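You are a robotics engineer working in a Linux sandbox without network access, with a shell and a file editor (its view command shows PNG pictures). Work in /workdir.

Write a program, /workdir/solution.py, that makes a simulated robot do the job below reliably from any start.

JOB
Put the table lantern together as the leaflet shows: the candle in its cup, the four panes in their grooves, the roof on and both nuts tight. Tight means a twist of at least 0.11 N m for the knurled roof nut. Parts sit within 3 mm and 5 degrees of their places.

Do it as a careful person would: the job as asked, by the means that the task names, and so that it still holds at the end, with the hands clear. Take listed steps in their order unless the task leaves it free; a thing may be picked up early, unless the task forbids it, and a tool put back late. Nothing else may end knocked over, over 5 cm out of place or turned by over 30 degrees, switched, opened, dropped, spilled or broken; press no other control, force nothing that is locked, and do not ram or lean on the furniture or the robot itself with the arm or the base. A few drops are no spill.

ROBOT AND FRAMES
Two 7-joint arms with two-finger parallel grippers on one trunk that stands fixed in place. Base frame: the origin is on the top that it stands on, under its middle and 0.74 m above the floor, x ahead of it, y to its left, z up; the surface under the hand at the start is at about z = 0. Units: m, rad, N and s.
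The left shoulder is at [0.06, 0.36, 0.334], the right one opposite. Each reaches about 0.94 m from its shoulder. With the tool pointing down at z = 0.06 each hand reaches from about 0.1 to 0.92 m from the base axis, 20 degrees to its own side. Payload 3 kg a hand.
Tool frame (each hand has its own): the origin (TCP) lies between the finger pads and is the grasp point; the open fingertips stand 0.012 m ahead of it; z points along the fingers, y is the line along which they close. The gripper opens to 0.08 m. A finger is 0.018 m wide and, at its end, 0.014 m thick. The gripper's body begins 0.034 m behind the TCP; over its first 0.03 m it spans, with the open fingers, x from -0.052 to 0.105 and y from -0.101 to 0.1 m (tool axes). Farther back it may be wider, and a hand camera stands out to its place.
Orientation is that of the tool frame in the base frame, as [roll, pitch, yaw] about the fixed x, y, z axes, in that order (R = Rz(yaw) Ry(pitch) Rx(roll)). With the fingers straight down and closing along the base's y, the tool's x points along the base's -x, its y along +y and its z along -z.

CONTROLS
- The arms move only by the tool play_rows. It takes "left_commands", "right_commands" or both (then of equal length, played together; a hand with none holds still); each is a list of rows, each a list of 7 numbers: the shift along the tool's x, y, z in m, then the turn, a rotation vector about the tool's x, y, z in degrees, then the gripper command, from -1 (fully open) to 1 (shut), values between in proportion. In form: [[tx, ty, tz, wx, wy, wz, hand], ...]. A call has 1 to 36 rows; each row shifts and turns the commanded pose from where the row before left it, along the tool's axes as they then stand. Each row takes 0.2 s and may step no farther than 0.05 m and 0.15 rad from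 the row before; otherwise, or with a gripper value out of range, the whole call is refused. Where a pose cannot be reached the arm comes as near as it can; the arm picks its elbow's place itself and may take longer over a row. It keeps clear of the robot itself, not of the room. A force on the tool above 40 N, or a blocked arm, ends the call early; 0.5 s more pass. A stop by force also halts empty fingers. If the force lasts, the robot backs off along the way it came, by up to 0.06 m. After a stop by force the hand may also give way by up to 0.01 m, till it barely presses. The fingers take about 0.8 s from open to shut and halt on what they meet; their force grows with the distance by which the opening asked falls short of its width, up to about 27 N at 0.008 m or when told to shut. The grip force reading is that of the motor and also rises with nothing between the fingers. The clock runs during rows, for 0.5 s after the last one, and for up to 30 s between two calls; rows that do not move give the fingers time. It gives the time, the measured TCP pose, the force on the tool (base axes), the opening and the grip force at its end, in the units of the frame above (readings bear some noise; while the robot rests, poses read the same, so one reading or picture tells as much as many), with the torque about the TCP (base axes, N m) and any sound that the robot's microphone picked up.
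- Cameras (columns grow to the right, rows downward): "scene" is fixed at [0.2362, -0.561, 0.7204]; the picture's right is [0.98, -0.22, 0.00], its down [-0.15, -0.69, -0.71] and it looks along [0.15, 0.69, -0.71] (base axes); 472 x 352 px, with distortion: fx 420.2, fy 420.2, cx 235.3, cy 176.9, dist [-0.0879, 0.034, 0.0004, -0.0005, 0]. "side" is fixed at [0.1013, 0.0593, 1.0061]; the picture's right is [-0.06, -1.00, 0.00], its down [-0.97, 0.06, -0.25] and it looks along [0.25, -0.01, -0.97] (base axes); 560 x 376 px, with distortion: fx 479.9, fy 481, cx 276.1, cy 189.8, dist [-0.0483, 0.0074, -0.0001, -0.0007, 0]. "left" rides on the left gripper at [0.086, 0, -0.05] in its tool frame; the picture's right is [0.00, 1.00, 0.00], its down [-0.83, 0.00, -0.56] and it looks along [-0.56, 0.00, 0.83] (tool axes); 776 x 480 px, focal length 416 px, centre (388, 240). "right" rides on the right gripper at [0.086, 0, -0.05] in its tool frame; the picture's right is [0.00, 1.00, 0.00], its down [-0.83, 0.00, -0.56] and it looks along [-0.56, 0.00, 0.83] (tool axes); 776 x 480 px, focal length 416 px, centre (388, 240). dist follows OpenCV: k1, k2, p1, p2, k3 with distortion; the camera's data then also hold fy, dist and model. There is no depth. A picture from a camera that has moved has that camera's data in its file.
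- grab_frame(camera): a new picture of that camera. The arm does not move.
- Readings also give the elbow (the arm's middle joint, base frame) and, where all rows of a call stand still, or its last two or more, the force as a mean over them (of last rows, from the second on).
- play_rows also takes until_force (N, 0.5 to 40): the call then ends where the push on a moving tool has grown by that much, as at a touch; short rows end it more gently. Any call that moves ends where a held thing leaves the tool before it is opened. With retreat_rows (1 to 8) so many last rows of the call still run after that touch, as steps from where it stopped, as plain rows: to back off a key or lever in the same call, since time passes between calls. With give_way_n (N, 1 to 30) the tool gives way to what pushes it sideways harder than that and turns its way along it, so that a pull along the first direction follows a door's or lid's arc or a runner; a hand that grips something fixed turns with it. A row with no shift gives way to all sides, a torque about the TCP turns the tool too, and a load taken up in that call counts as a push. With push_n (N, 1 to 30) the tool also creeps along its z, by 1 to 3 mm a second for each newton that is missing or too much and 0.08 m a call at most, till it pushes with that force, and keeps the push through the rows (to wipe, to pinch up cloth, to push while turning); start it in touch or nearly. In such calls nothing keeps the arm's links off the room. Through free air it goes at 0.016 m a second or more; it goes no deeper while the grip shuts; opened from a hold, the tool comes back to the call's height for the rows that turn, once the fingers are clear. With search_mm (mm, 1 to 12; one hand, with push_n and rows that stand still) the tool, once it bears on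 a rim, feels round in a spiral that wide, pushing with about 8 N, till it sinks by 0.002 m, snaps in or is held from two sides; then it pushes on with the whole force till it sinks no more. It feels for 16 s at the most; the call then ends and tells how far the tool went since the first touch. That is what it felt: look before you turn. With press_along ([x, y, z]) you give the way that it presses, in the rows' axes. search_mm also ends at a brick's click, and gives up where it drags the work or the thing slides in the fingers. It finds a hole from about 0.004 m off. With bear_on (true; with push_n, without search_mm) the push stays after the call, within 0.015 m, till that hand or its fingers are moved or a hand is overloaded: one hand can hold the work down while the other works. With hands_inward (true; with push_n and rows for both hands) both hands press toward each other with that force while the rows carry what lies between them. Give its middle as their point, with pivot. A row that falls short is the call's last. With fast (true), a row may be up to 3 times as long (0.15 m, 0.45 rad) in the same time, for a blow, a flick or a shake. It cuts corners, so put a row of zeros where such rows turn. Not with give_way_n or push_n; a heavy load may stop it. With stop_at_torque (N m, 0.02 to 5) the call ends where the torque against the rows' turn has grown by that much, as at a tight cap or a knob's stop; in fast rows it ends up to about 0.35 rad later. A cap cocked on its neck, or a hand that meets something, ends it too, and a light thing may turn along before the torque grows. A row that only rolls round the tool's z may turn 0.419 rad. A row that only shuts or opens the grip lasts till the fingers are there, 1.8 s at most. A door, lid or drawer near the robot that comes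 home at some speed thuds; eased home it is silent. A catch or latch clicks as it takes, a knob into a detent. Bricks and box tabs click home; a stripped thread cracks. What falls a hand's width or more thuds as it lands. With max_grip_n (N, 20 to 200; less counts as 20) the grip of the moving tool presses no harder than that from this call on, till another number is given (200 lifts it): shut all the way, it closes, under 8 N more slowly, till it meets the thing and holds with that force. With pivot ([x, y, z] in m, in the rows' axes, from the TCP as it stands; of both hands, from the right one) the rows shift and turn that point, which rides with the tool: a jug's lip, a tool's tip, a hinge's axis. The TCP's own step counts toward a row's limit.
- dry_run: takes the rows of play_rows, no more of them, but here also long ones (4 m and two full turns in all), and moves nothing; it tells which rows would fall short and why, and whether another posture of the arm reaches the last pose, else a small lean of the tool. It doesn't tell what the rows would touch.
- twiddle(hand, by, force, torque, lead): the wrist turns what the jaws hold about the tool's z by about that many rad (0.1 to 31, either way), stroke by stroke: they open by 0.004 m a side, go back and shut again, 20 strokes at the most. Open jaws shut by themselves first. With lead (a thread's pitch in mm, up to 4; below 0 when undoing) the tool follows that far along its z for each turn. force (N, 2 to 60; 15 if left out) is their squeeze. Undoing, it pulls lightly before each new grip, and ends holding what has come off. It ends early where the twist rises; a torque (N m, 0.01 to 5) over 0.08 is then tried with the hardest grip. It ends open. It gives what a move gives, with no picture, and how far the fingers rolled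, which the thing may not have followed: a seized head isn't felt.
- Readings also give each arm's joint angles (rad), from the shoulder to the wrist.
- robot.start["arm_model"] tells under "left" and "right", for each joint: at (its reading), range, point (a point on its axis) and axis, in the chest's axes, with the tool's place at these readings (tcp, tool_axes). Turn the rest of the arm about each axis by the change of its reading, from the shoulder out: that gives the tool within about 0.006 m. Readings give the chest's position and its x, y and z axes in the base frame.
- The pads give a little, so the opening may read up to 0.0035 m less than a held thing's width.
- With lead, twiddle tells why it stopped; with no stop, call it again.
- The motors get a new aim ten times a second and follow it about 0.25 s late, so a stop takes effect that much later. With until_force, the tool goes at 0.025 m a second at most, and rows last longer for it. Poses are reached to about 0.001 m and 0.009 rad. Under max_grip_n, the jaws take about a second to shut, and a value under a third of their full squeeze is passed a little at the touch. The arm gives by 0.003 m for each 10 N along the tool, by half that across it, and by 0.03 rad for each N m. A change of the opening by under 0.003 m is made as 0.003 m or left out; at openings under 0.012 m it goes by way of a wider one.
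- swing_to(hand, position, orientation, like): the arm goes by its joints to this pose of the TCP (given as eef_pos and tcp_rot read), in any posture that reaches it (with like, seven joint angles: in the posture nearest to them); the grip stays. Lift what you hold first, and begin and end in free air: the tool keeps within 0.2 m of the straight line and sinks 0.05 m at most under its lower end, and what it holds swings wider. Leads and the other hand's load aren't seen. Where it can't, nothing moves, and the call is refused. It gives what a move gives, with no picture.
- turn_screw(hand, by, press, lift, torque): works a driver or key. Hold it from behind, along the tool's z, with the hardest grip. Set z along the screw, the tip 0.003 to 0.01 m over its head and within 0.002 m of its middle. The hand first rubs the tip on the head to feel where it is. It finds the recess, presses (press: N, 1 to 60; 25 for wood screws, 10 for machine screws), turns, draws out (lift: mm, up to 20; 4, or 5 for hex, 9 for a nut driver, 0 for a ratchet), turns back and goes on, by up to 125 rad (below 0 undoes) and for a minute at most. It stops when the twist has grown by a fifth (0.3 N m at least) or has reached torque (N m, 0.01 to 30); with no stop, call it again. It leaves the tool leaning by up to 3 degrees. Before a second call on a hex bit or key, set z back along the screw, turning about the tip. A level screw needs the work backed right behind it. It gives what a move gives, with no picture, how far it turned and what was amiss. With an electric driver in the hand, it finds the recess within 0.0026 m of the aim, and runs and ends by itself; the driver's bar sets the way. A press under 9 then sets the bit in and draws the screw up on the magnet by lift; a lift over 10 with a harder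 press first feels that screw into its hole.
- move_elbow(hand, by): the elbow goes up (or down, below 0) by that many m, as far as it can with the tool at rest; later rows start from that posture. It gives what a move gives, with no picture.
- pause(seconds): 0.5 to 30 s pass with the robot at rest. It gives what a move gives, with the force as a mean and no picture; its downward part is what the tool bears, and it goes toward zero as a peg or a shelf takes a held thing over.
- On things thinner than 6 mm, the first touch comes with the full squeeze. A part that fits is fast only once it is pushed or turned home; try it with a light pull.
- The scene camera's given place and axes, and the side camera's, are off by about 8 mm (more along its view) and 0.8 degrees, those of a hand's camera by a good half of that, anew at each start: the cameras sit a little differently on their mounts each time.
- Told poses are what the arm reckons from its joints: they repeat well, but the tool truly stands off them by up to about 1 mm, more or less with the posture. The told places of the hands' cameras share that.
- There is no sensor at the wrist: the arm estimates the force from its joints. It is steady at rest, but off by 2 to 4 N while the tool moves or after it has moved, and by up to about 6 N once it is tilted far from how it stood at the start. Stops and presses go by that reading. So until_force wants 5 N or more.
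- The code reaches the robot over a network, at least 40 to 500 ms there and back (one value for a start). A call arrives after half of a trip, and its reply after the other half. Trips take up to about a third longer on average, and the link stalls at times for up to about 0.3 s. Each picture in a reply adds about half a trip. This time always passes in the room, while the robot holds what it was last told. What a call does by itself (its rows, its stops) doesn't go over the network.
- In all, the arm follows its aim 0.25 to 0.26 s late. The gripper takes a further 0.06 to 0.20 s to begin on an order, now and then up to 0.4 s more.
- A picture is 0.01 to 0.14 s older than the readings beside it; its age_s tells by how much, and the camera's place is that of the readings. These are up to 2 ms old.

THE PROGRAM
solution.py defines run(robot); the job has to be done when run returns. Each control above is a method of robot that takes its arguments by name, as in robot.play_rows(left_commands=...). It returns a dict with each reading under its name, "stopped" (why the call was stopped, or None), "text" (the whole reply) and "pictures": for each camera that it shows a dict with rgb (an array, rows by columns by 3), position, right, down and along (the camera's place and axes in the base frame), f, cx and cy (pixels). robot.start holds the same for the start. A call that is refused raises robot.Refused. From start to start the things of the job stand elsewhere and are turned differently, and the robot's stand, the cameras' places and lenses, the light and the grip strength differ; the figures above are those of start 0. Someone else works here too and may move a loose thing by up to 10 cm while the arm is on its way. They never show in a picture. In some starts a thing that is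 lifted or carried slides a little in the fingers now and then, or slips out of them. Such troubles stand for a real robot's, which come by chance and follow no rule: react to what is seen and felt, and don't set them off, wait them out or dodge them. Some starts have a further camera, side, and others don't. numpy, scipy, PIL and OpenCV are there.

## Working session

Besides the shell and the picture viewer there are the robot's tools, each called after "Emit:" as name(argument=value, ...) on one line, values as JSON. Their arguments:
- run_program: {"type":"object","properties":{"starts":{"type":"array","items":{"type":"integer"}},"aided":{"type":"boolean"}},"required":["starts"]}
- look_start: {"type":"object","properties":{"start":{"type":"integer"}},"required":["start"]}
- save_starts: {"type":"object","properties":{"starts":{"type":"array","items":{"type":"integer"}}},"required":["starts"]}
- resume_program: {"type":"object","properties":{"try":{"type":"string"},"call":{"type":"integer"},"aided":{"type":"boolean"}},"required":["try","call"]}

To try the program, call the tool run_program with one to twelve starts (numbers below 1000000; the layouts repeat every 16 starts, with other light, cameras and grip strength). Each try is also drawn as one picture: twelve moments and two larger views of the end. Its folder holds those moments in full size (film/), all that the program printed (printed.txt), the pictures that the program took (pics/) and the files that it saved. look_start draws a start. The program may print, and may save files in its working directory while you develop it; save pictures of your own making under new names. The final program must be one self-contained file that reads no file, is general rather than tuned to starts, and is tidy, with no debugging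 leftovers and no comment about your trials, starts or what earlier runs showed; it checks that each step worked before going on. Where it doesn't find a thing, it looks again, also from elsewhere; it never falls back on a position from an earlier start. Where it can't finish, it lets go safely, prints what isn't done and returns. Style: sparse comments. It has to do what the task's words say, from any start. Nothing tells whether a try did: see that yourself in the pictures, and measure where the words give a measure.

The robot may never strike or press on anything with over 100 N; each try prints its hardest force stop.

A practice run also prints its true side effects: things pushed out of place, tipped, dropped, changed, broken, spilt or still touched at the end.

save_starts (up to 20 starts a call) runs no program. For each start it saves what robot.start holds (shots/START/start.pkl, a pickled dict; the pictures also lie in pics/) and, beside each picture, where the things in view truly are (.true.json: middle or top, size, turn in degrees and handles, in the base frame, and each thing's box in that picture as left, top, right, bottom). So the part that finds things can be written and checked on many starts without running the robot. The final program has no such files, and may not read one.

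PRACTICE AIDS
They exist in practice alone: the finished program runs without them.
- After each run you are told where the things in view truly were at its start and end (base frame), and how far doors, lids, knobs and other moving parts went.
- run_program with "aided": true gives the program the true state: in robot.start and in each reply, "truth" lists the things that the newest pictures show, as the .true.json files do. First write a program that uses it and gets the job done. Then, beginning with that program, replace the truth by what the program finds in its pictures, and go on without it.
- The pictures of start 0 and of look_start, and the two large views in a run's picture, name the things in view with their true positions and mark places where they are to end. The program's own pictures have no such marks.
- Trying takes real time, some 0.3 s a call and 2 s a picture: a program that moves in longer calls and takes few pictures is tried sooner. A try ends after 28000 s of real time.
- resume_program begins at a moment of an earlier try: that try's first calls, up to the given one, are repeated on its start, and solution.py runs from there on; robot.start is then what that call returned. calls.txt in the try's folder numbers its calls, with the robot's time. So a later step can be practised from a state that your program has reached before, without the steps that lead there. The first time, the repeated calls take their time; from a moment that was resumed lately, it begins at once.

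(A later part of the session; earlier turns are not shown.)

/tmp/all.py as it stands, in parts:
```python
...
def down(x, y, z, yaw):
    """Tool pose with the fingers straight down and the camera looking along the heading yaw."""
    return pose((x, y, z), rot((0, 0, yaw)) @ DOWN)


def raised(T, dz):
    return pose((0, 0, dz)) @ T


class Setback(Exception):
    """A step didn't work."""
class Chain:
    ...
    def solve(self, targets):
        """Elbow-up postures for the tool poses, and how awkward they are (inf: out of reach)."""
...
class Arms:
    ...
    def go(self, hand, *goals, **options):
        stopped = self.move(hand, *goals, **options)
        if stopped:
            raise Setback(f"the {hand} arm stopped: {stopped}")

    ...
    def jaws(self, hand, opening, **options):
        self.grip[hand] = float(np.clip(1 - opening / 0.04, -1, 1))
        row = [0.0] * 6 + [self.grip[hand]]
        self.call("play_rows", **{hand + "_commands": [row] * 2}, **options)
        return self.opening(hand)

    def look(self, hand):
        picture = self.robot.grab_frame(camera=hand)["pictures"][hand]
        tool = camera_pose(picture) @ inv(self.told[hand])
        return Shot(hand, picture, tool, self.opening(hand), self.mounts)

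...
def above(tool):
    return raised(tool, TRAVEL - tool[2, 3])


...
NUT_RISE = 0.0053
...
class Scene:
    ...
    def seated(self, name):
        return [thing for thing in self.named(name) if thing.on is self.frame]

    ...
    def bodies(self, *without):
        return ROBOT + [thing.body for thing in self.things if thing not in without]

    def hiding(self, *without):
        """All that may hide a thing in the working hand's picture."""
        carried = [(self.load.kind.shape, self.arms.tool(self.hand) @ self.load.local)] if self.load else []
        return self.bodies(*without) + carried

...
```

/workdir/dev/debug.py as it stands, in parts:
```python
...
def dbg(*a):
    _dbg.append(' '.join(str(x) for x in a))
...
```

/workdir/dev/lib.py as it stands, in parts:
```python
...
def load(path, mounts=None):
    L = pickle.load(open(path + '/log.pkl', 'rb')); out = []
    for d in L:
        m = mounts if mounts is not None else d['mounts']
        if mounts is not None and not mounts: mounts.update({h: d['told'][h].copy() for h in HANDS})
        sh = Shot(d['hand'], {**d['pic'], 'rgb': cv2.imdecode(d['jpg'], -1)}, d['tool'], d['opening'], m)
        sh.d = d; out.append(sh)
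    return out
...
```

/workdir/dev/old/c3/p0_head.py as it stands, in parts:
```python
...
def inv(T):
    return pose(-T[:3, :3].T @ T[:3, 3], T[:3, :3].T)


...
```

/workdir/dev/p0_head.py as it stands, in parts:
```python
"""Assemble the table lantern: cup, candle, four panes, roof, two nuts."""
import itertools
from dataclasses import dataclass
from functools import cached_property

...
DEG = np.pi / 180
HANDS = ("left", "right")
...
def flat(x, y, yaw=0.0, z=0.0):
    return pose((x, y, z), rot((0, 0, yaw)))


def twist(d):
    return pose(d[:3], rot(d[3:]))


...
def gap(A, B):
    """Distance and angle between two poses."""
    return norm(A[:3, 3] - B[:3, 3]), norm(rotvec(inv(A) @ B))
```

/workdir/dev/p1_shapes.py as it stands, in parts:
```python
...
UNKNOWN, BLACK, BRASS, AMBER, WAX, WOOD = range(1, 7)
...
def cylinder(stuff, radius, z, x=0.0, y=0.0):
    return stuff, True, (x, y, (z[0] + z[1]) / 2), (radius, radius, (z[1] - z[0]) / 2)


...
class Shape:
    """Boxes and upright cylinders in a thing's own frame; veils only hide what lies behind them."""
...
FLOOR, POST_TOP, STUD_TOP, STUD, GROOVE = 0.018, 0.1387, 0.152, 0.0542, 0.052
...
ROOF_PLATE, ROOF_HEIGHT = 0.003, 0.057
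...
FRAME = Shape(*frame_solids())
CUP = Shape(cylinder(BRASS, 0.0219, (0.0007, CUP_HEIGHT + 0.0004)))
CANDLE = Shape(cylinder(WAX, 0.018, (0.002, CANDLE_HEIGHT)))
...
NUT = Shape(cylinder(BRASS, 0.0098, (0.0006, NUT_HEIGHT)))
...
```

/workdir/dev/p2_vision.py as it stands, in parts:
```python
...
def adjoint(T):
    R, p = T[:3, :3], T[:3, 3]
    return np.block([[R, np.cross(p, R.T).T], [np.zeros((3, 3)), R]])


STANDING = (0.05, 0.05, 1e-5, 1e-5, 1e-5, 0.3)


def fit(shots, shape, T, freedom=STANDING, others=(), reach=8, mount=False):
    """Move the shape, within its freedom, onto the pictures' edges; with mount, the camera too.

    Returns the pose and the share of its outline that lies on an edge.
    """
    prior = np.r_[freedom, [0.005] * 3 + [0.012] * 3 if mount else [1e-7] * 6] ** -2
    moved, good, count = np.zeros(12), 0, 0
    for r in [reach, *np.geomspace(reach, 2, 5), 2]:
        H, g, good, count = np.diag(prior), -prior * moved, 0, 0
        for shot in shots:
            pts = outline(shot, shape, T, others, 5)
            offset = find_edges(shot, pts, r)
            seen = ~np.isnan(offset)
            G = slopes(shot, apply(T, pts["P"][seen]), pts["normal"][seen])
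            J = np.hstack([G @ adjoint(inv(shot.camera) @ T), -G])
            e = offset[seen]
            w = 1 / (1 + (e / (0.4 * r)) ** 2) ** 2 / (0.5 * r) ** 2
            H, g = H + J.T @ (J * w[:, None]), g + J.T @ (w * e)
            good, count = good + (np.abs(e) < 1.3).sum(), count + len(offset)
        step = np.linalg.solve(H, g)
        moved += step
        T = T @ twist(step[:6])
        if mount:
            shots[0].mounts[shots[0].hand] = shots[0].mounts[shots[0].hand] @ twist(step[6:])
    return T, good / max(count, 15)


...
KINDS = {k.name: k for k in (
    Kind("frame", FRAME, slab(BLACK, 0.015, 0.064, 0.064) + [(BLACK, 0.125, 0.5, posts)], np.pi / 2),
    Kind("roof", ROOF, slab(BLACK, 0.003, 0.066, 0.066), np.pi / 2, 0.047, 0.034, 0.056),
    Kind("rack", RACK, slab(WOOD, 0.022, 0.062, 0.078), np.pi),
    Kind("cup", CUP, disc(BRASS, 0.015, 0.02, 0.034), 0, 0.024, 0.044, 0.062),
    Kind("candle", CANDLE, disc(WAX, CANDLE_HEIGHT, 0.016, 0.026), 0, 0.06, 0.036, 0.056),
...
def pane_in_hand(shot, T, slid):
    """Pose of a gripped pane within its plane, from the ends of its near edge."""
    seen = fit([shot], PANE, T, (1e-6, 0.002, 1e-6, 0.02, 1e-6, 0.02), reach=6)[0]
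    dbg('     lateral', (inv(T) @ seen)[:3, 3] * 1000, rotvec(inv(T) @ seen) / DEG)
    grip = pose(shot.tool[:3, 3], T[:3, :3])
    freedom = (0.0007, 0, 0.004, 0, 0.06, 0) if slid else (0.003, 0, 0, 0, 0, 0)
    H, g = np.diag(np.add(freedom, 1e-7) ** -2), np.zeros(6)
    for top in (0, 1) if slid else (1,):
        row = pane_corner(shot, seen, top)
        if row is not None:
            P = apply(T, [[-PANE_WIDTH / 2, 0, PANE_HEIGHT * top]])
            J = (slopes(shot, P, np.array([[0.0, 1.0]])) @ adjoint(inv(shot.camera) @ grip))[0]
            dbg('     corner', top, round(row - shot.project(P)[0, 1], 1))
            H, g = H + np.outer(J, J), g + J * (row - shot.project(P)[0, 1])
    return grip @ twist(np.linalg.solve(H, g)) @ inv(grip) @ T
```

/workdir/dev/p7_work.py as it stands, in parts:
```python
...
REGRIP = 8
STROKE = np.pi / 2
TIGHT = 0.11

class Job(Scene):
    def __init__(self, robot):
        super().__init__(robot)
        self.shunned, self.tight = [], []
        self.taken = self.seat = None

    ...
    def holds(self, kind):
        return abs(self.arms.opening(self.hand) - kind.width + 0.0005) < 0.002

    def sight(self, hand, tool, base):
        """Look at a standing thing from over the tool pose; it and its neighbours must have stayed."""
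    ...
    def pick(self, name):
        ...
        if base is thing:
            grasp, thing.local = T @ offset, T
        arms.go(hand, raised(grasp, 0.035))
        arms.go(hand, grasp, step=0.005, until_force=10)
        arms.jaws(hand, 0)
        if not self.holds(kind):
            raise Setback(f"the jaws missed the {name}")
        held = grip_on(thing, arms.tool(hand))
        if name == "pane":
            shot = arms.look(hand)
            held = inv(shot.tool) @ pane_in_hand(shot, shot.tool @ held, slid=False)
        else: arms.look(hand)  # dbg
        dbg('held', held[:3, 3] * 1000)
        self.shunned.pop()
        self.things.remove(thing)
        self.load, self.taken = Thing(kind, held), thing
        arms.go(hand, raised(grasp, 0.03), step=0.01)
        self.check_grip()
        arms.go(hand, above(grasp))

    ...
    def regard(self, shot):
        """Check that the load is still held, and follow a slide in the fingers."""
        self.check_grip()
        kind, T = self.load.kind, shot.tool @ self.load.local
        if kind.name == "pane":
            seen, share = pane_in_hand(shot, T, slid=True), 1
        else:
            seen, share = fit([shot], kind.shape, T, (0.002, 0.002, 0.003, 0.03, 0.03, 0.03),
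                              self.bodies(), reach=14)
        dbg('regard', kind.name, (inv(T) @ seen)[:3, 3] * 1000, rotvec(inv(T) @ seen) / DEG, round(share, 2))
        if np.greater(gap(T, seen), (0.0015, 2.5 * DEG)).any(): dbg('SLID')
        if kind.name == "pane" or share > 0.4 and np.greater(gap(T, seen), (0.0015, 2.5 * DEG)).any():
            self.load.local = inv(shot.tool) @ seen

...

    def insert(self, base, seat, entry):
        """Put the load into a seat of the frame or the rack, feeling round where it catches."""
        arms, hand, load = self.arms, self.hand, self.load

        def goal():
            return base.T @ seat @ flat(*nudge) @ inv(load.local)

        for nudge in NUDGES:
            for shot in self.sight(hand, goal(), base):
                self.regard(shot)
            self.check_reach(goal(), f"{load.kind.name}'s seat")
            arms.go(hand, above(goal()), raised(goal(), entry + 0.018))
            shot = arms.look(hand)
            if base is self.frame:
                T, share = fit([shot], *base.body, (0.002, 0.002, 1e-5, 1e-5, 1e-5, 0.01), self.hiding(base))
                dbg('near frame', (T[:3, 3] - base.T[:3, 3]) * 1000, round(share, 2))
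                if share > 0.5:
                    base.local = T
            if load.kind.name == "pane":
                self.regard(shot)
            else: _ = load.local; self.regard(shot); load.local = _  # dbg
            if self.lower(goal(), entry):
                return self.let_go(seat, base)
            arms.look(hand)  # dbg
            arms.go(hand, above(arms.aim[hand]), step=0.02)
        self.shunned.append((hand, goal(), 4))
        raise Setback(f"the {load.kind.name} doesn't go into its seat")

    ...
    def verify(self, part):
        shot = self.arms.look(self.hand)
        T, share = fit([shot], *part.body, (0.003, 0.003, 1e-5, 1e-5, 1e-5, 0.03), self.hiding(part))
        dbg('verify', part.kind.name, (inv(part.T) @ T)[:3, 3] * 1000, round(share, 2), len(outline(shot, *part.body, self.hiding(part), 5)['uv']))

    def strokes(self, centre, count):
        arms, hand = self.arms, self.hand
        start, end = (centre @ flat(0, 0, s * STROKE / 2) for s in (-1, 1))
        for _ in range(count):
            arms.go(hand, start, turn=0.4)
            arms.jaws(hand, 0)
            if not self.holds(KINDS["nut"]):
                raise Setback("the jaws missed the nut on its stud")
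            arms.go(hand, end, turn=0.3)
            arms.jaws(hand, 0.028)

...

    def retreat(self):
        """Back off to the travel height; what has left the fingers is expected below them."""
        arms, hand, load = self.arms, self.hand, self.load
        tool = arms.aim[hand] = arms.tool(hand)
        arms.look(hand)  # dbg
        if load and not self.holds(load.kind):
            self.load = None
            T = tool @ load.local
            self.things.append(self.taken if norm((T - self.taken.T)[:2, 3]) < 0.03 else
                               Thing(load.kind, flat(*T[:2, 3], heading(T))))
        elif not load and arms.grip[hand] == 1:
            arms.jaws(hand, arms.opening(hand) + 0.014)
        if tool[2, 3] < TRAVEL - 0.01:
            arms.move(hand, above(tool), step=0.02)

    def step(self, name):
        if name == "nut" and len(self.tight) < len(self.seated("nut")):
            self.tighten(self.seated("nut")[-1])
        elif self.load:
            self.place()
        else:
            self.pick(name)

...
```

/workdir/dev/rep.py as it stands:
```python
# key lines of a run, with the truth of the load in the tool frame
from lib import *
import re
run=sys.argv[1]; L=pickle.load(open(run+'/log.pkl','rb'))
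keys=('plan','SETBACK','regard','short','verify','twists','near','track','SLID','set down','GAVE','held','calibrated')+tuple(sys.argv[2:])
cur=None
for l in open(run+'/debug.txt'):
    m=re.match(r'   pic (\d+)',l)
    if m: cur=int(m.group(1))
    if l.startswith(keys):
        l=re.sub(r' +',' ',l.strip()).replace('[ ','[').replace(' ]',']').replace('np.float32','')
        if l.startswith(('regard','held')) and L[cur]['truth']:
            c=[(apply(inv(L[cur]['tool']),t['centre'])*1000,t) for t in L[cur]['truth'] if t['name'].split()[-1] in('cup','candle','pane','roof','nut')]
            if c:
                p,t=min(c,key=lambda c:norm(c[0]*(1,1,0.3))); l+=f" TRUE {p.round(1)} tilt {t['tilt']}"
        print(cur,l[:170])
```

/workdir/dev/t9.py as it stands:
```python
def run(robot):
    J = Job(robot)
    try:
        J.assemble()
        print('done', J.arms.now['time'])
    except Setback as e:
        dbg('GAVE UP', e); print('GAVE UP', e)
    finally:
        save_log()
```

View /workdir/my/a.png

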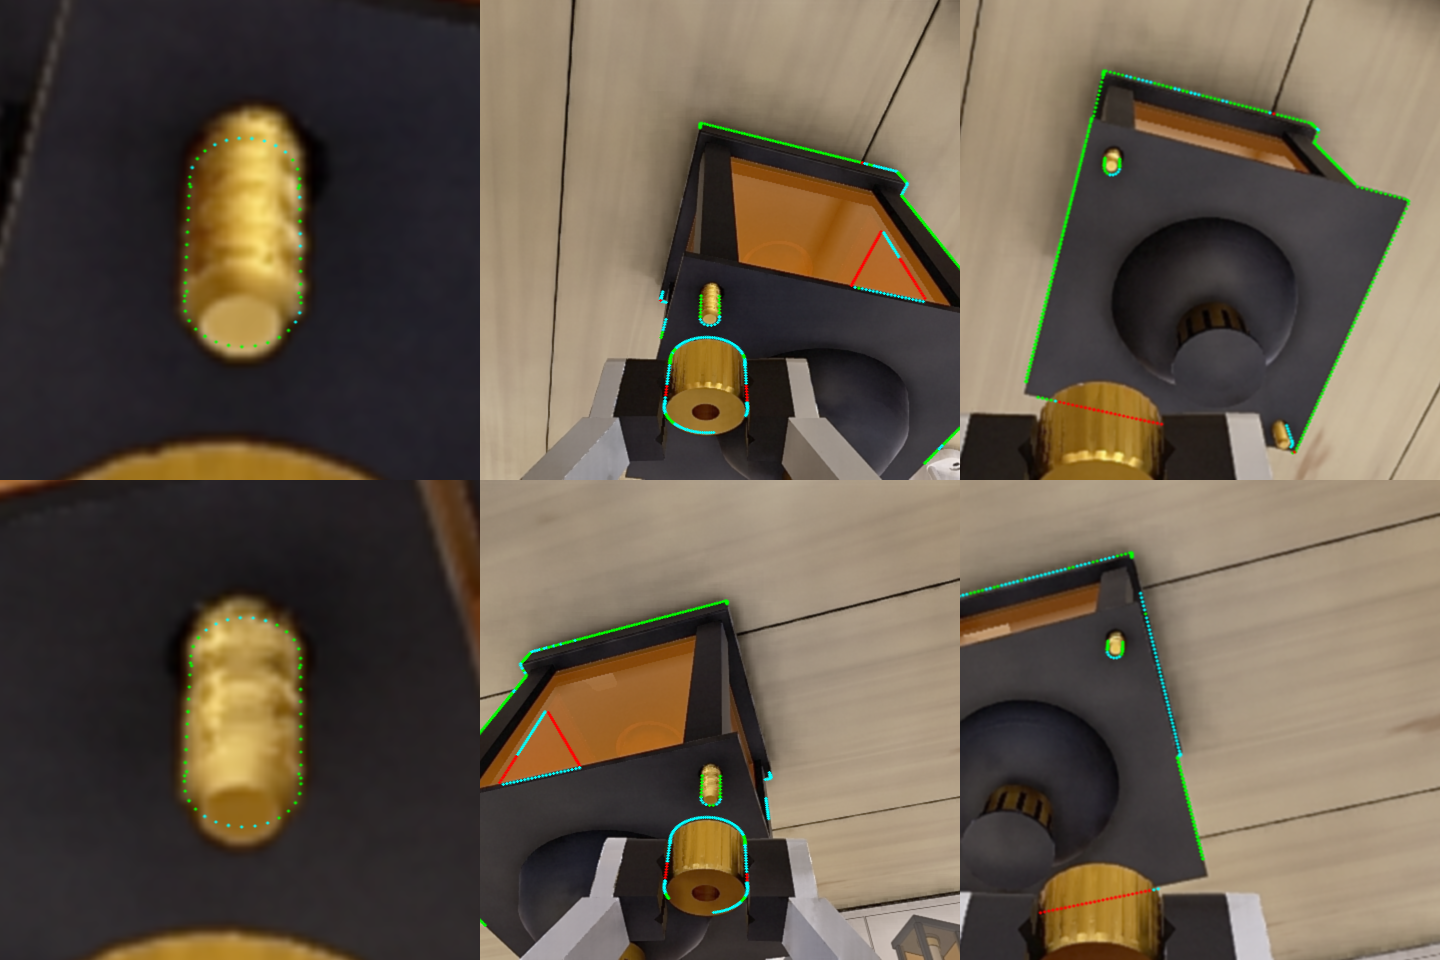

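```bash
cd /workdir/dev && python3 - <<'E'
def sub(f, a, b):
    s=open(f).read(); assert a in s, (f,a); open(f,'w').write(s.replace(a,b))
sub('p1_shapes.py','''CUP = Shape(''','''STUD_END = Shape(cylinder(BRASS, 0.003, (POST_TOP + 0.0013, STUD_TOP)))
CUP = Shape(''')
sub('p2_vision.py','''STANDING = (0.05, 0.05, 1e-5, 1e-5, 1e-5, 0.3)


def fit(shots, shape, T, freedom=STANDING, others=(), reach=8, mount=False):
    """Move the shape, within its freedom, onto the pictures' edges; with mount, the camera too.

    Returns the pose and the share of its outline that lies on an edge.
    """
    prior = np.r_[freedom, [0.005] * 3 + [0.012] * 3 if mount else [1e-7] * 6] ** -2
''','''STANDING = (0.05, 0.05, 0, 0, 0, 0.3)


def fit(shots, shape, T, freedom=STANDING, others=(), reach=8, mount=False, pivot=None):
    """Move the shape, within its freedom, onto the pictures' edges; with mount, the camera too.

    The freedom is along and about the axes of the pivot, or else the shape's own.
    Returns the pose and the share of its outline that lies on an edge.
    """
    prior = (np.r_[freedom, np.repeat([0.005, 0.012], 3) * mount] + 1e-7) ** -2
    about = np.eye(4) if pivot is None else inv(T) @ pivot
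''')
sub('p2_vision.py','adjoint(inv(shot.camera) @ T), -G])','adjoint(inv(shot.camera) @ T @ about), -G])')
sub('p2_vision.py','T = T @ twist(step[:6])','T = T @ about @ twist(step[:6]) @ inv(about)')
sub('p2_vision.py','(1e-6, 0.002, 1e-6, 0.02, 1e-6, 0.02)','(0, 0.002, 0, 0.02, 0, 0.02)')
sub('p7_work.py','''        if name == "pane":
            shot = arms.look(hand)
            held = inv(shot.tool) @ pane_in_hand(shot, shot.tool @ held, slid=False)
        else: arms.look(hand)  # dbg
        dbg('held', held[:3, 3] * 1000)
''','''        shot = arms.look(hand)
        if name == "pane":
            held = inv(shot.tool) @ pane_in_hand(shot, shot.tool @ held, slid=False)
        else:
            T, share = fit([shot], kind.shape, shot.tool @ held, (0.002, 0.001, 0, 0, 0, 0.01), self.bodies(thing), 5)
            dbg('closed', (inv(shot.tool @ held) @ T)[:3, 3] * 1000, round(share, 2))
            held = inv(shot.tool) @ T if share > 0.5 else held
        dbg('held', held[:3, 3] * 1000)
''')
sub('p7_work.py','''            seen, share = fit([shot], kind.shape, T, (0.002, 0.002, 0.003, 0.03, 0.03, 0.03),
                              self.bodies(), reach=14)
''','''            freedom = {"roof": (0.002, 0, 0.003, 0, 0.05, 0.02), "nut": (0, 0, 0.003, 0, 0, 0)}
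            seen, share = fit([shot], kind.shape, T, freedom.get(kind.name, (0, 0, 0.003, 0, 0.05, 0)),
                              self.bodies(), reach=14, pivot=shot.tool)
''')
sub('p7_work.py','''            if base is self.frame:
                T, share = fit([shot], *base.body, (0.002, 0.002, 1e-5, 1e-5, 1e-5, 0.01), self.hiding(base))
                dbg('near frame', (T[:3, 3] - base.T[:3, 3]) * 1000, round(share, 2))
                if share > 0.5:
                    base.local = T
''','''            if base is self.frame:
                self.sharpen(shot, seat)
''')
sub('p7_work.py','''    def insert(self''','''    def sharpen(self, shot, seat):
        """Refine the frame's pose from nearby; for a nut, by its stud alone."""
        frame, nut = self.frame, self.load.kind.name == "nut"
        mark = flat(*seat[:2, 3]) if nut else np.eye(4)
        T, share = fit([shot], STUD_END if nut else FRAME, frame.T @ mark, (0.002, 0.002, 0, 0, 0, 0.01 * (not nut)),
                       self.hiding(frame, *self.seated("roof")), reach=12 if nut else 8)
        dbg('near frame', (T @ inv(mark) - frame.T)[:3, 3] * 1000, round(share, 2))
        if share > 0.5:
            frame.local = T @ inv(mark)

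    def insert(self''')
sub('p7_work.py','(0.003, 0.003, 1e-5, 1e-5, 1e-5, 0.03)','(0.003, 0.003, 0, 0, 0, 0.03)')
s=open('p7_work.py').read()
i,j=s.index('    def strokes('),s.index('    def retreat(')
s=s[:i]+'''    def turn(self, axis, start, end, speed):
        """Grip the nut at one angle, turn to the other and let go; returns the twist it withstood.

        The axis is drawn to where the closed jaws feel the nut.
        """
        arms, hand = self.arms, self.hand

        def feel():
            if not self.holds(KINDS["nut"]):
                raise Setback("the jaws have lost the nut on its stud")
            tool = arms.tool(hand)
            axis[:2, 3] += 0.6 * tool[:2, 1] * (tool[:3, 1] @ (tool - axis)[:3, 3])

        if gap(arms.aim[hand], axis @ flat(0, 0, start))[1] > DEG:
            arms.go(hand, axis @ flat(0, 0, start), turn=0.4)
        arms.jaws(hand, 0)
        feel()
        arms.go(hand, axis @ flat(0, 0, end), turn=speed)
        feel()
        loaded = arms.now[hand + "_torque"][2]
        arms.jaws(hand, 0.028)
        dbg('turned', round(loaded - arms.now[hand + "_torque"][2], 2), axis[:2, 3] * 1000)
        return loaded - arms.now[hand + "_torque"][2]

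    def tighten(self, nut):
        arms = self.arms
        x, y = nut.local[:2, 3]
        local = down(x, y, POST_TOP + ROOF_PLATE + 0.0168, np.arctan2(-y, -x))
        tools = [self.frame.T @ local @ flat(0, 0, a) for a in np.linspace(-STROKE, STROKE, 5)]
        hand = min(HANDS, key=lambda hand: arms.chain[hand].solve(tools)[1].max() + (hand != self.hand))
        self.sight(hand, tools[2], self.frame)
        arms.jaws(hand, 0.03)
        axis = self.frame.T @ local
        arms.go(hand, above(axis), raised(axis, 0.025))
        sunk = min(self.strokes[nut] / 4 * PITCH, NUT_RISE)
        T, share = fit([arms.look(hand)], NUT, raised(nut.T, -sunk), (0.003, 0.003, 0, 0, 0, 0), self.hiding(nut), 12)
        dbg('near nut', (T - nut.T)[:3, 3] * 1000, round(share, 2))
        if share > 0.4:
            axis[:2, 3] = T[:2, 3]
        arms.go(hand, axis, step=0.004, until_force=10)
        for _ in range(RUN_DOWN + 10):
            self.turn(axis, -STROKE, STROKE, 0.3)
            self.strokes[nut] += 1
            if self.strokes[nut] >= RUN_DOWN:
                twists = sorted(self.turn(axis, a * DEG, (a + 9) * DEG, 0.06) for a in range(-18, 18, 9))
                dbg('twists', np.array(twists))
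                if twists[-2] > TIGHT:
                    self.turn(axis, -STROKE, STROKE, 0.3)
                    self.tight.append(nut)
                    break
        arms.go(hand, axis, turn=0.4)
        arms.look(hand)  # dbg
        arms.go(hand, raised(axis, 0.03), step=0.01)
        arms.go(hand, above(axis))
        if nut not in self.tight:
            raise Setback("the nut doesn't get tight")

'''+s[j:]
open('p7_work.py','w').write(s)
sub('p7_work.py','STROKE = np.pi / 2\n','STROKE, PITCH, RUN_DOWN = np.pi / 4, 0.001, 24\n')
sub('p7_work.py','''        self.shunned, self.tight = [], []
''','''        self.shunned, self.tight, self.strokes = [], [], Counter()
''')
sub('p0_head.py','import itertools\n','import itertools\nfrom collections import Counter\n')
sub('rep.py',"'held','calibrated')","'held','closed')")
E
cat > t10.py <<'E'
def _skip(self, nut):
    self.tight.append(nut)
Job.tighten = _skip
E
cd .. && ./build.sh dev/debug.py dev/t9.py dev/t10.py
```

```text
(no output)
```

Emit:
run_program(starts=[1,2,3,4], aided=true)

```text
start 1: the program ran to its end; ended at 493 s after 282 calls; force stops 0; side effects: none; picture: runs/025_start1/film.png
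truly, at the start (base frame, m): candle cup middle [0.298, 0.099, 0.013], turned 33.0 degrees; lantern candle middle [0.09, -0.139, 0.039], turned 46.0 degrees; amber pane middle [0.242, -0.338, 0.065], turned -104.0 degrees; amber pane middle [0.281, -0.348, 0.065], turned -104.0 degrees; amber pane middle [0.32, -0.358, 0.065], turned -104.0 degrees; amber pane middle [0.362, -0.369, 0.065], turned -104.0 degrees; lantern roof middle [0.118, 0.176, 0.029], turned 113.0 degrees; knurled roof nut middle [0.41, 0.243, 0.007], turned -173.0 degrees; knurled roof nut middle [0.226, -0.229, 0.007], turned -59.0 degrees; pane rack middle [0.302, -0.353, 0.013], turned -104.0 degrees; leaflet middle [0.648, -0.131, 0.133], turned -69.0 degrees; lantern frame middle [0.335, -0.163, 0.076], turned -86.0 degrees
truly, at the end (base frame, m): candle cup middle [0.335, -0.164, 0.031], turned -22.0 degrees; lantern candle middle [0.335, -0.164, 0.061], turned 95.0 degrees; amber pane middle [0.339, -0.215, 0.078], turned -176.0 degrees; amber pane middle [0.331, -0.111, 0.078], turned -176.0 degrees; amber pane middle [0.284, -0.166, 0.078], turned -86.0 degrees; amber pane middle [0.387, -0.16, 0.078], turned 94.0 degrees; lantern roof middle [0.336, -0.163, 0.167], turned 94.0 degrees; knurled roof nut middle [0.393, -0.213, 0.154], turned 57.0 degrees; knurled roof nut middle [0.278, -0.113, 0.154], turned -77.0 degrees
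the right arm stopped: stopped in row 1 (right hand): the held thing left the tool; the commanded pose is now the measured one
done 492.7

start 2: the program ran to its end; ended at 397 s after 189 calls; force stops 0; side effects: none; picture: runs/025_start2/film.png
truly, at the start (base frame, m): candle cup middle [0.388, -0.184, 0.013], turned 62.0 degrees; lantern candle middle [0.215, 0.141, 0.039], turned 120.0 degrees; amber pane middle [0.203, -0.315, 0.065], turned -105.0 degrees; amber pane middle [0.242, -0.326, 0.065], turned -105.0 degrees; amber pane middle [0.281, -0.337, 0.065], turned -105.0 degrees; amber pane middle [0.323, -0.348, 0.065], turned -105.0 degrees; lantern roof middle [0.392, 0.211, 0.029], turned -129.0 degrees; knurled roof nut middle [0.14, 0.009, 0.007], turned -73.0 degrees; knurled roof nut middle [0.088, -0.016, 0.007], turned -19.0 degrees; leaflet middle [0.633, -0.094, 0.133], turned -88.0 degrees; pane rack middle [0.263, -0.332, 0.013], turned -105.0 degrees; reserved sign middle [0.737, -0.541, 0.025], turned -85.0 degrees
truly, at the end (base frame, m): candle cup middle [0.308, -0.073, 0.031], turned 140.0 degrees; lantern candle middle [0.308, -0.072, 0.061], turned 140.0 degrees; amber pane middle [0.203, -0.315, 0.065], turned -105.0 degrees; amber pane middle [0.312, -0.126, 0.078], turned 4.0 degrees; amber pane middle [0.304, -0.021, 0.078], turned 5.0 degrees; amber pane middle [0.256, -0.078, 0.078], turned -85.0 degrees; lantern roof middle [0.392, 0.211, 0.029], turned -129.0 degrees; knurled roof nut middle [0.14, 0.009, 0.007], turned -73.0 degrees; knurled roof nut middle [0.088, -0.016, 0.007], turned -19.0 degrees; lantern frame middle [0.308, -0.074, 0.076], turned -85.0 degrees; pane rack middle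 [0.263, -0.332, 0.013], turned -105.0 degrees; leaflet middle [0.633, -0.094, 0.133], turned -88.0 degrees
the left arm stopped: stopped in row 3 (left hand): the held thing left the tool; the commanded pose is now the measured one
swing_to was refused: it found no way there; nothing moved
swing_to was refused: it found no way there; nothing moved
swing_to was refused: it found no way there; nothing moved
swing_to was refused: it found no way there; nothing moved
swing_to was refused: it found no way there; nothing moved
swing_to was refused: it found no way there; nothing moved
swing_to was refused: it found no way there; nothing moved
GAVE UP swing_to was refused: it found no way there; nothing moved

start 3: the program ran to its end; ended at 505 s after 299 calls; force stops 0; side effects: none; picture: runs/025_start3/film.png
truly, at the start (base frame, m): candle cup middle [0.126, -0.213, 0.013], turned -58.0 degrees; lantern candle middle [0.486, -0.224, 0.039], turned 113.0 degrees; amber pane middle [0.314, -0.348, 0.065], turned -104.0 degrees; amber pane middle [0.353, -0.358, 0.065], turned -104.0 degrees; amber pane middle [0.392, -0.367, 0.065], turned -104.0 degrees; amber pane middle [0.434, -0.377, 0.065], turned -104.0 degrees; lantern roof middle [0.333, 0.009, 0.029], turned 24.0 degrees; knurled roof nut middle [0.22, 0.086, 0.007], turned -132.0 degrees; knurled roof nut middle [0.382, 0.206, 0.007], turned -171.0 degrees; leaflet middle [0.664, -0.195, 0.133], turned -99.0 degrees; pane rack middle [0.374, -0.363, 0.013], turned -104.0 degrees; lantern frame middle [0.306, -0.175, 0.076], turned -96.0 degrees
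truly, at the end (base frame, m): candle cup middle [0.305, -0.175, 0.031], turned -153.0 degrees; lantern candle middle [0.306, -0.175, 0.061], turned 77.0 degrees; amber pane middle [0.254, -0.171, 0.078], turned -96.0 degrees; amber pane middle [0.301, -0.227, 0.078], turned 174.0 degrees; amber pane middle [0.311, -0.123, 0.078], turned 175.0 degrees; amber pane middle [0.357, -0.18, 0.078], turned -96.0 degrees; lantern roof middle [0.305, -0.175, 0.167], turned 84.0 degrees; knurled roof nut middle [0.257, -0.116, 0.154], turned 87.0 degrees; knurled roof nut middle [0.354, -0.234, 0.154], turned -162.0 degrees
done 504.5

start 4: the program ran to its end; ended at 531 s after 315 calls; force stops 0; side effects: none; picture: runs/025_start4/film.png
truly, at the start (base frame, m): candle cup middle [0.207, -0.309, 0.013], turned 100.0 degrees; lantern candle middle [0.181, -0.023, 0.039], turned 131.0 degrees; amber pane middle [0.358, -0.367, 0.065], turned -88.0 degrees; amber pane middle [0.398, -0.365, 0.065], turned -88.0 degrees; amber pane middle [0.438, -0.364, 0.065], turned -88.0 degrees; amber pane middle [0.481, -0.362, 0.065], turned -88.0 degrees; lantern roof middle [0.451, -0.025, 0.029], turned -59.0 degrees; knurled roof nut middle [0.261, -0.069, 0.007], turned 10.0 degrees; knurled roof nut middle [0.34, 0.092, 0.007], turned 79.0 degrees; pane rack middle [0.419, -0.365, 0.013], turned -88.0 degrees; leaflet middle [0.69, -0.189, 0.133], turned -98.0 degrees; lantern frame middle [0.325, -0.188, 0.076], turned -95.0 degrees
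truly, at the end (base frame, m): candle cup middle [0.325, -0.188, 0.031], turned -11.0 degrees; lantern candle middle [0.325, -0.189, 0.061], turned 81.0 degrees; amber pane middle [0.274, -0.184, 0.078], turned 85.0 degrees; amber pane middle [0.321, -0.24, 0.078], turned -5.0 degrees; amber pane middle [0.33, -0.136, 0.078], turned -5.0 degrees; amber pane middle [0.377, -0.193, 0.078], turned 85.0 degrees; lantern roof middle [0.325, -0.189, 0.167], turned -95.0 degrees; knurled roof nut middle [0.276, -0.13, 0.154], turned 31.0 degrees; knurled roof nut middle [0.374, -0.247, 0.154], turned -155.0 degrees
the left arm doesn't reach the cup this way
the left arm doesn't reach the cup this way
the left arm doesn't reach the cup this way
done 531.0
```

```bash
cd /workdir && ls dev && wc -l dev/p*.py && cat build.sh && cat dev/debug.py dev/t9.py dev/t10.py
```

```text
base.py
d2.py
d3.py
d4.py
debug.py
dims.py
l1.py
l10.py
l2.py
l3.py
l4.py
l5.py
l6.py
l7.py
l8.py
l9.py
lib.py
old
p0_head.py
p1_shapes.py
p2_vision.py
p4_arm.py
p5_plan.py
p6_job.py
p7_work.py
rep.py
state.py
t1.py
t10.py
t2.py
t3.py
t4.py
t5.py
t6.py
t7.py
t8.py
t9.py
v1.py
v2.py
v3.py
v4.py
v5.py
v6.py
v7.py
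   64 dev/p0_head.py
  123 dev/p1_shapes.py
  318 dev/p2_vision.py
  180 dev/p4_arm.py
   87 dev/p5_plan.py
  156 dev/p6_job.py
  353 dev/p7_work.py
 1281 total
#!/bin/bash
cd /workdir; cat dev/p[0-9]*.py "$@" > solution.py; python3 -m py_compile solution.py

# ---- DEV ONLY ----
import pickle
np.set_printoptions(precision=2, suppress=True, linewidth=200)
LOG = []
_dbg = []
def dbg(*a):
    _dbg.append(' '.join(str(x) for x in a))
_look, _call, _init = Arms.look, Arms.call, Arms.__init__
class _Spy:
    def __init__(s, robot): s._r = robot; s.n = 0; s.pic = None
    def __getattr__(s, k):
        v = getattr(s._r, k)
        if k in ('start', 'Refused'): return v
        def f(**a):
            s.n += 1
            r = v(**a)
            if k == 'grab_frame': s.pic = r
            return r
        return f
def _i(self, robot):
    _init(self, _Spy(robot))
def _l(self, hand, *a, **k):
    sh = _look(self, hand, *a, **k); r = self.robot.pic; p = r['pictures'][hand]
    import inspect
    tag = '/'.join(f.function for f in inspect.stack()[1:4][::-1])
    LOG.append(dict(hand=hand, pic={k: v for k, v in p.items() if k != 'rgb'}, jpg=cv2.imencode('.png', np.asarray(p['rgb']))[1] if KEEP_RGB else None, tool=sh.tool.copy(), opening=sh.opening, truth=r.get('truth'), tag=tag, call=self.robot.n, time=self.now['time'], mounts={h: m.copy() for h, m in self.mounts.items()}, told=self.told))
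    sh.number = len(LOG) - 1
    dbg(f'   pic {sh.number} call {self.robot.n} {hand} {tag}')
    return sh
def _c(self, control, **a):
    st = _call(self, control, **a)
    h = a.get('hand') or ('left' if 'left_commands' in a else 'right')
    T = self.tool(h)
    opts = {k: v for k, v in a.items() if not k.endswith('commands') and k not in ('hand', 'position', 'orientation', 'like')}
    dbg(f'   [{self.robot.n} {self.now["time"]}] {control} {h} {opts or ""} p', T[:3, 3] * 1000, 'r', rotvec(T[:3, :3] @ DOWN) / DEG, 'F', self.force(h), 'M', self.now[h + '_torque'], 'open', self.opening(h), self.now[h + '_gripper_force'], 'q', self.joints(h), st or '')
    extra = [l for l in self.now['text'].split('\n') if not l.startswith(('time', 'left_', 'right_', 'chest', 'left joints', 'right joints'))]
    if extra: dbg('      >>', extra)
    return st
KEEP_RGB = True
Arms.__init__, Arms.look, Arms.call = _i, _l, _c
def save_log():
    pickle.dump(LOG, open('log.pkl', 'wb'))
    open('debug.txt', 'w').write('\n'.join(_dbg) + '\n')
import base64
def snap(J, name, **extra):
    A = J.arms
    st = dict(mounts=A.mounts, told=A.told, aim=A.aim, grip=A.grip, busy=J.busy, call=A.robot.n, chain={h: vars(A.chain[h]) for h in HANDS},
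              things=[(t.kind.name, t.T, J.seated.get(t)) for t in J.things], extra=extra)
    open(f'state_{name}.txt', 'w').write(base64.b64encode(pickle.dumps(st)).decode())
    dbg('SNAP', name, 'call', A.robot.n)
def restore(robot, text):
    st = pickle.loads(base64.b64decode(text))
    def init(self, robot):
        self.robot, self.now = _Spy(robot), robot.start
        self.robot.n = st['call']
        self.chain = {h: Chain.__new__(Chain) for h in HANDS}
        for h in HANDS: vars(self.chain[h]).update(st['chain'][h])
        self.mounts, self.told, self.aim, self.grip = st['mounts'], st['told'], st['aim'], st['grip']
    Arms.__init__ = init
    J = Job(robot); J.busy = st['busy']
    for n, T, S in st['things']:
        t = Thing(KINDS[n], T); J.things.append(t)
        if S is not None: J.seated[t] = S
        if n == 'frame': J.frame = t
    return J, st['extra']
def run(robot):
    J = Job(robot)
    try:
        J.assemble()
        print('done', J.arms.now['time'])
    except Setback as e:
        dbg('GAVE UP', e); print('GAVE UP', e)
    finally:
        save_log()
def _skip(self, nut):
    self.tight.append(nut)
Job.tighten = _skip
```

```bash
cd /workdir && cat dev/p0*.py dev/p1*.py
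```

```text
"""Assemble the table lantern: cup, candle, four panes, roof, two nuts."""
import itertools
from collections import Counter
from dataclasses import dataclass
from functools import cached_property

import cv2
import numpy as np
from numpy.linalg import inv
from scipy import ndimage
from scipy.spatial.transform import Rotation

MM = 1e-3
DEG = np.pi / 180
HANDS = ("left", "right")


# ---------------------------------------------------------------- geometry

def pose(p=(0, 0, 0), R=None):
    T = np.eye(4)
    T[:3, 3] = p
    if R is not None:
        T[:3, :3] = R
    return T


def rot(v):
    return Rotation.from_rotvec(v).as_matrix()


def rotvec(R):
    return Rotation.from_matrix(R[:3, :3]).as_rotvec()


def flat(x, y, yaw=0.0, z=0.0):
    return pose((x, y, z), rot((0, 0, yaw)))


def twist(d):
    return pose(d[:3], rot(d[3:]))


def apply(T, P):
    return np.asarray(P) @ T[:3, :3].T + T[:3, 3]


def heading(T):
    return np.arctan2(T[1, 0], T[0, 0])


def wrap(a, period=2 * np.pi):
    return (a + period / 2) % period - period / 2


def norm(v):
    return np.linalg.norm(v, axis=-1)


def gap(A, B):
    """Distance and angle between two poses."""
    return norm(A[:3, 3] - B[:3, 3]), norm(rotvec(inv(A) @ B))


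# ------------------------------------------------------------------ shapes

UNKNOWN, BLACK, BRASS, AMBER, WAX, WOOD = range(1, 7)
# Per material: the mix of balanced red, green and blue that is high on it, the level that
# this mix exceeds there, and the least step at its border.
TELLS = np.array([[0, 0, 0], [0, 0, 0], [-0.5, -0.5, 0], [0.6, 0.4, -1], [1, -0.3, -0.7],
                  [-0.6, -0.4, 1.3], [1, -0.7, -0.3]])
LEVEL = np.array([0, 0, -0.55, 0.15, 0.15, 0.2, 0.08])
CONTRAST = np.array([0, 0, 0.1, 0.08, 0.06, 0.05, 0.04])


def box(stuff, x, y, z):
    lo, hi = np.sort([x, y, z], axis=1).T
    return stuff, False, (lo + hi) / 2, (hi - lo) / 2


def cylinder(stuff, radius, z, x=0.0, y=0.0):
    return stuff, True, (x, y, (z[0] + z[1]) / 2), (radius, radius, (z[1] - z[0]) / 2)


def span(half):
    return -half, half


class Shape:
    """Boxes and upright cylinders in a thing's own frame; veils only hide what lies behind them."""

    def __init__(self, *solids, veils=()):
        self.stuff, self.round, self.centre, self.half = (np.array(a) for a in zip(*solids, *veils))
        self.solids = solids

    def cast(self, eye, d):
        """Ray parameter at which each ray enters each solid."""
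        o = (eye - self.centre) / self.half
        d = d[:, None] / self.half
        d[np.abs(d) < 1e-9] = 1e-9
        mid, reach = -o / d, 1 / np.abs(d)
        a = d[..., 0] ** 2 + d[..., 1] ** 2
        b = (o[:, 0] * d[..., 0] + o[:, 1] * d[..., 1]) / a
        disc = b * b - (o[:, 0] ** 2 + o[:, 1] ** 2 - 1) / a
        mid[:, self.round, :2] = -b[:, self.round, None]
        reach[:, self.round, :2] = (np.sign(disc) * np.sqrt(np.abs(disc)))[:, self.round, None]
        enter, leave = (mid - reach).max(2), (mid + reach).min(2)
        return np.where((enter < leave) & (enter > 0), enter, np.inf)

    def edges(self, eye, step):
        """Points on all edges and contours: their solid, place within it and direction."""
        parts = []
        for i, (centre, half) in enumerate(zip(self.centre, self.half)):
            if self.round[i]:
                a = np.linspace(0, 2 * np.pi, max(16, int(9 * half[0] / step)), endpoint=False)
                c, s = np.cos(a), np.sin(a)
                parts += [(i, np.column_stack([c, s, z + 0 * a]), np.column_stack([-s, c, 0 * a]))
                          for z in (-1, 1)]
                e = eye[:2] - centre[:2]
                a = np.arctan2(e[1], e[0]) + np.arccos(min(1, half[0] / norm(e))) * np.array([1, -1])
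                lines = [(2, (np.cos(t), np.sin(t))) for t in a]
            else:
                lines = itertools.product(range(3), itertools.product((-1, 1), repeat=2))
            for axis, corner in lines:
                n = int(np.ceil(2 * half[axis] / step))
                unit = np.insert(np.tile(np.array(corner, float), (n, 1)), axis,
                                 (np.arange(n) * 2 + 1) / n - 1, axis=1)
                parts.append((i, unit, np.tile(np.eye(3)[axis], (n, 1))))
        return (np.concatenate([np.full(len(u), i) for i, u, _ in parts]),
                np.vstack([p[1] for p in parts]), np.vstack([p[2] for p in parts]))

    @cached_property
    def points(self):
        """Points on the walls of all solids."""
        walls = []
        for _, is_round, centre, half in self.solids:
            a = np.linspace(0, 2 * np.pi, 8 * int(1 + 120 * max(half[:2])), endpoint=False)
            ring = np.column_stack([np.cos(a), np.sin(a), 0 * a])
            ring /= 1 if is_round else np.abs(ring).max(1)[:, None]
            walls += [centre + half * (ring + (0, 0, z)) for z in np.linspace(-1, 1, 2 + int(90 * half[2]))]
        return np.vstack(walls)


def finger_shape(opening):
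    y = opening / 2
    return Shape(*(solid for s in (-1, 1) for solid in (
        box(BLACK, span(0.0105), (s * (y + 0.0004), s * (y + 0.017)), (-0.012, 0.0135)),
        box(UNKNOWN, span(0.0135), (s * (y + 0.004), s * (y + 0.03)), (-0.04, -0.003)))))


FLOOR, POST_TOP, STUD_TOP, STUD, GROOVE = 0.018, 0.1387, 0.152, 0.0542, 0.052
CUP_HEIGHT, CUP_FLOOR, CANDLE_HEIGHT, NUT_HEIGHT = 0.026, 0.0043, 0.078, 0.014
PANE_WIDTH, PANE_HEIGHT, SLOT_FLOOR = 0.097, 0.119, 0.005
SLOTS = (-0.06, -0.02, 0.02, 0.06)
ROOF_PLATE, ROOF_HEIGHT = 0.003, 0.057


def frame_solids():
    yield box(BLACK, span(0.064), span(0.064), (0, FLOOR))
    core, near, inner, outer = (49.9, 59.1), (45.3, 49.9), (45.3, 49.2), (54.6, 59.1)
    for sx, sy in itertools.product((-MM, MM), repeat=2):
        for x, y in ((core, core), (near, outer), (outer, near), (inner, inner)):
            yield box(BLACK, np.multiply(x, sx), np.multiply(y, sy), (FLOOR, POST_TOP))
    for s in (-STUD, STUD):
        yield cylinder(BRASS, 0.00295, (POST_TOP, STUD_TOP - 0.0008), s, s)


FRAME = Shape(*frame_solids())
STUD_END = Shape(cylinder(BRASS, 0.003, (POST_TOP + 0.0013, STUD_TOP)))
CUP = Shape(cylinder(BRASS, 0.0219, (0.0007, CUP_HEIGHT + 0.0004)))
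CANDLE = Shape(cylinder(WAX, 0.018, (0.002, CANDLE_HEIGHT)))
PANE = Shape(box(AMBER, span(PANE_WIDTH / 2), span(0.0015), (0, PANE_HEIGHT)))
ROOF = Shape(box(BLACK, span(0.0661), span(0.0661), (0, ROOF_PLATE)),
             cylinder(UNKNOWN, 0.038, (0, 0.018)), cylinder(UNKNOWN, 0.028, (0, 0.028)),
             cylinder(UNKNOWN, 0.017, (0, ROOF_HEIGHT)))
NUT = Shape(cylinder(BRASS, 0.0098, (0.0006, NUT_HEIGHT)))
RACK = Shape(box(WOOD, span(0.062), span(0.078), (0, 0.025)),
             veils=[box(UNKNOWN, span(0.05), (y - 0.005, y + 0.005), (0, 0.125)) for y in SLOTS])
LEAFLET = Shape(*(box(UNKNOWN, span(0.21), (0.64 * z - 0.097, 0.097), (z, z + 0.0265))
                  for z in np.arange(10) * 0.0265))
MAST = Shape(cylinder(UNKNOWN, 0.053, (0, 0.05)), box(UNKNOWN, (-0.12, 0.05), span(0.024), (0, 0.105)),
             box(UNKNOWN, (-0.12, -0.02), span(0.024), (0, 0.6)))
ARM_FEET = Shape(*(solid for y in (-0.36, 0.36) for solid in (
    box(UNKNOWN, (-0.1, 0.08), (y - 0.1, y + 0.1), (0, 0.08)), cylinder(UNKNOWN, 0.085, (0, 0.148), 0.06, y),
    cylinder(UNKNOWN, 0.056, (0, 0.5), 0.06, y))))
ROBOT = [(MAST, np.eye(4)), (ARM_FEET, np.eye(4))]
```

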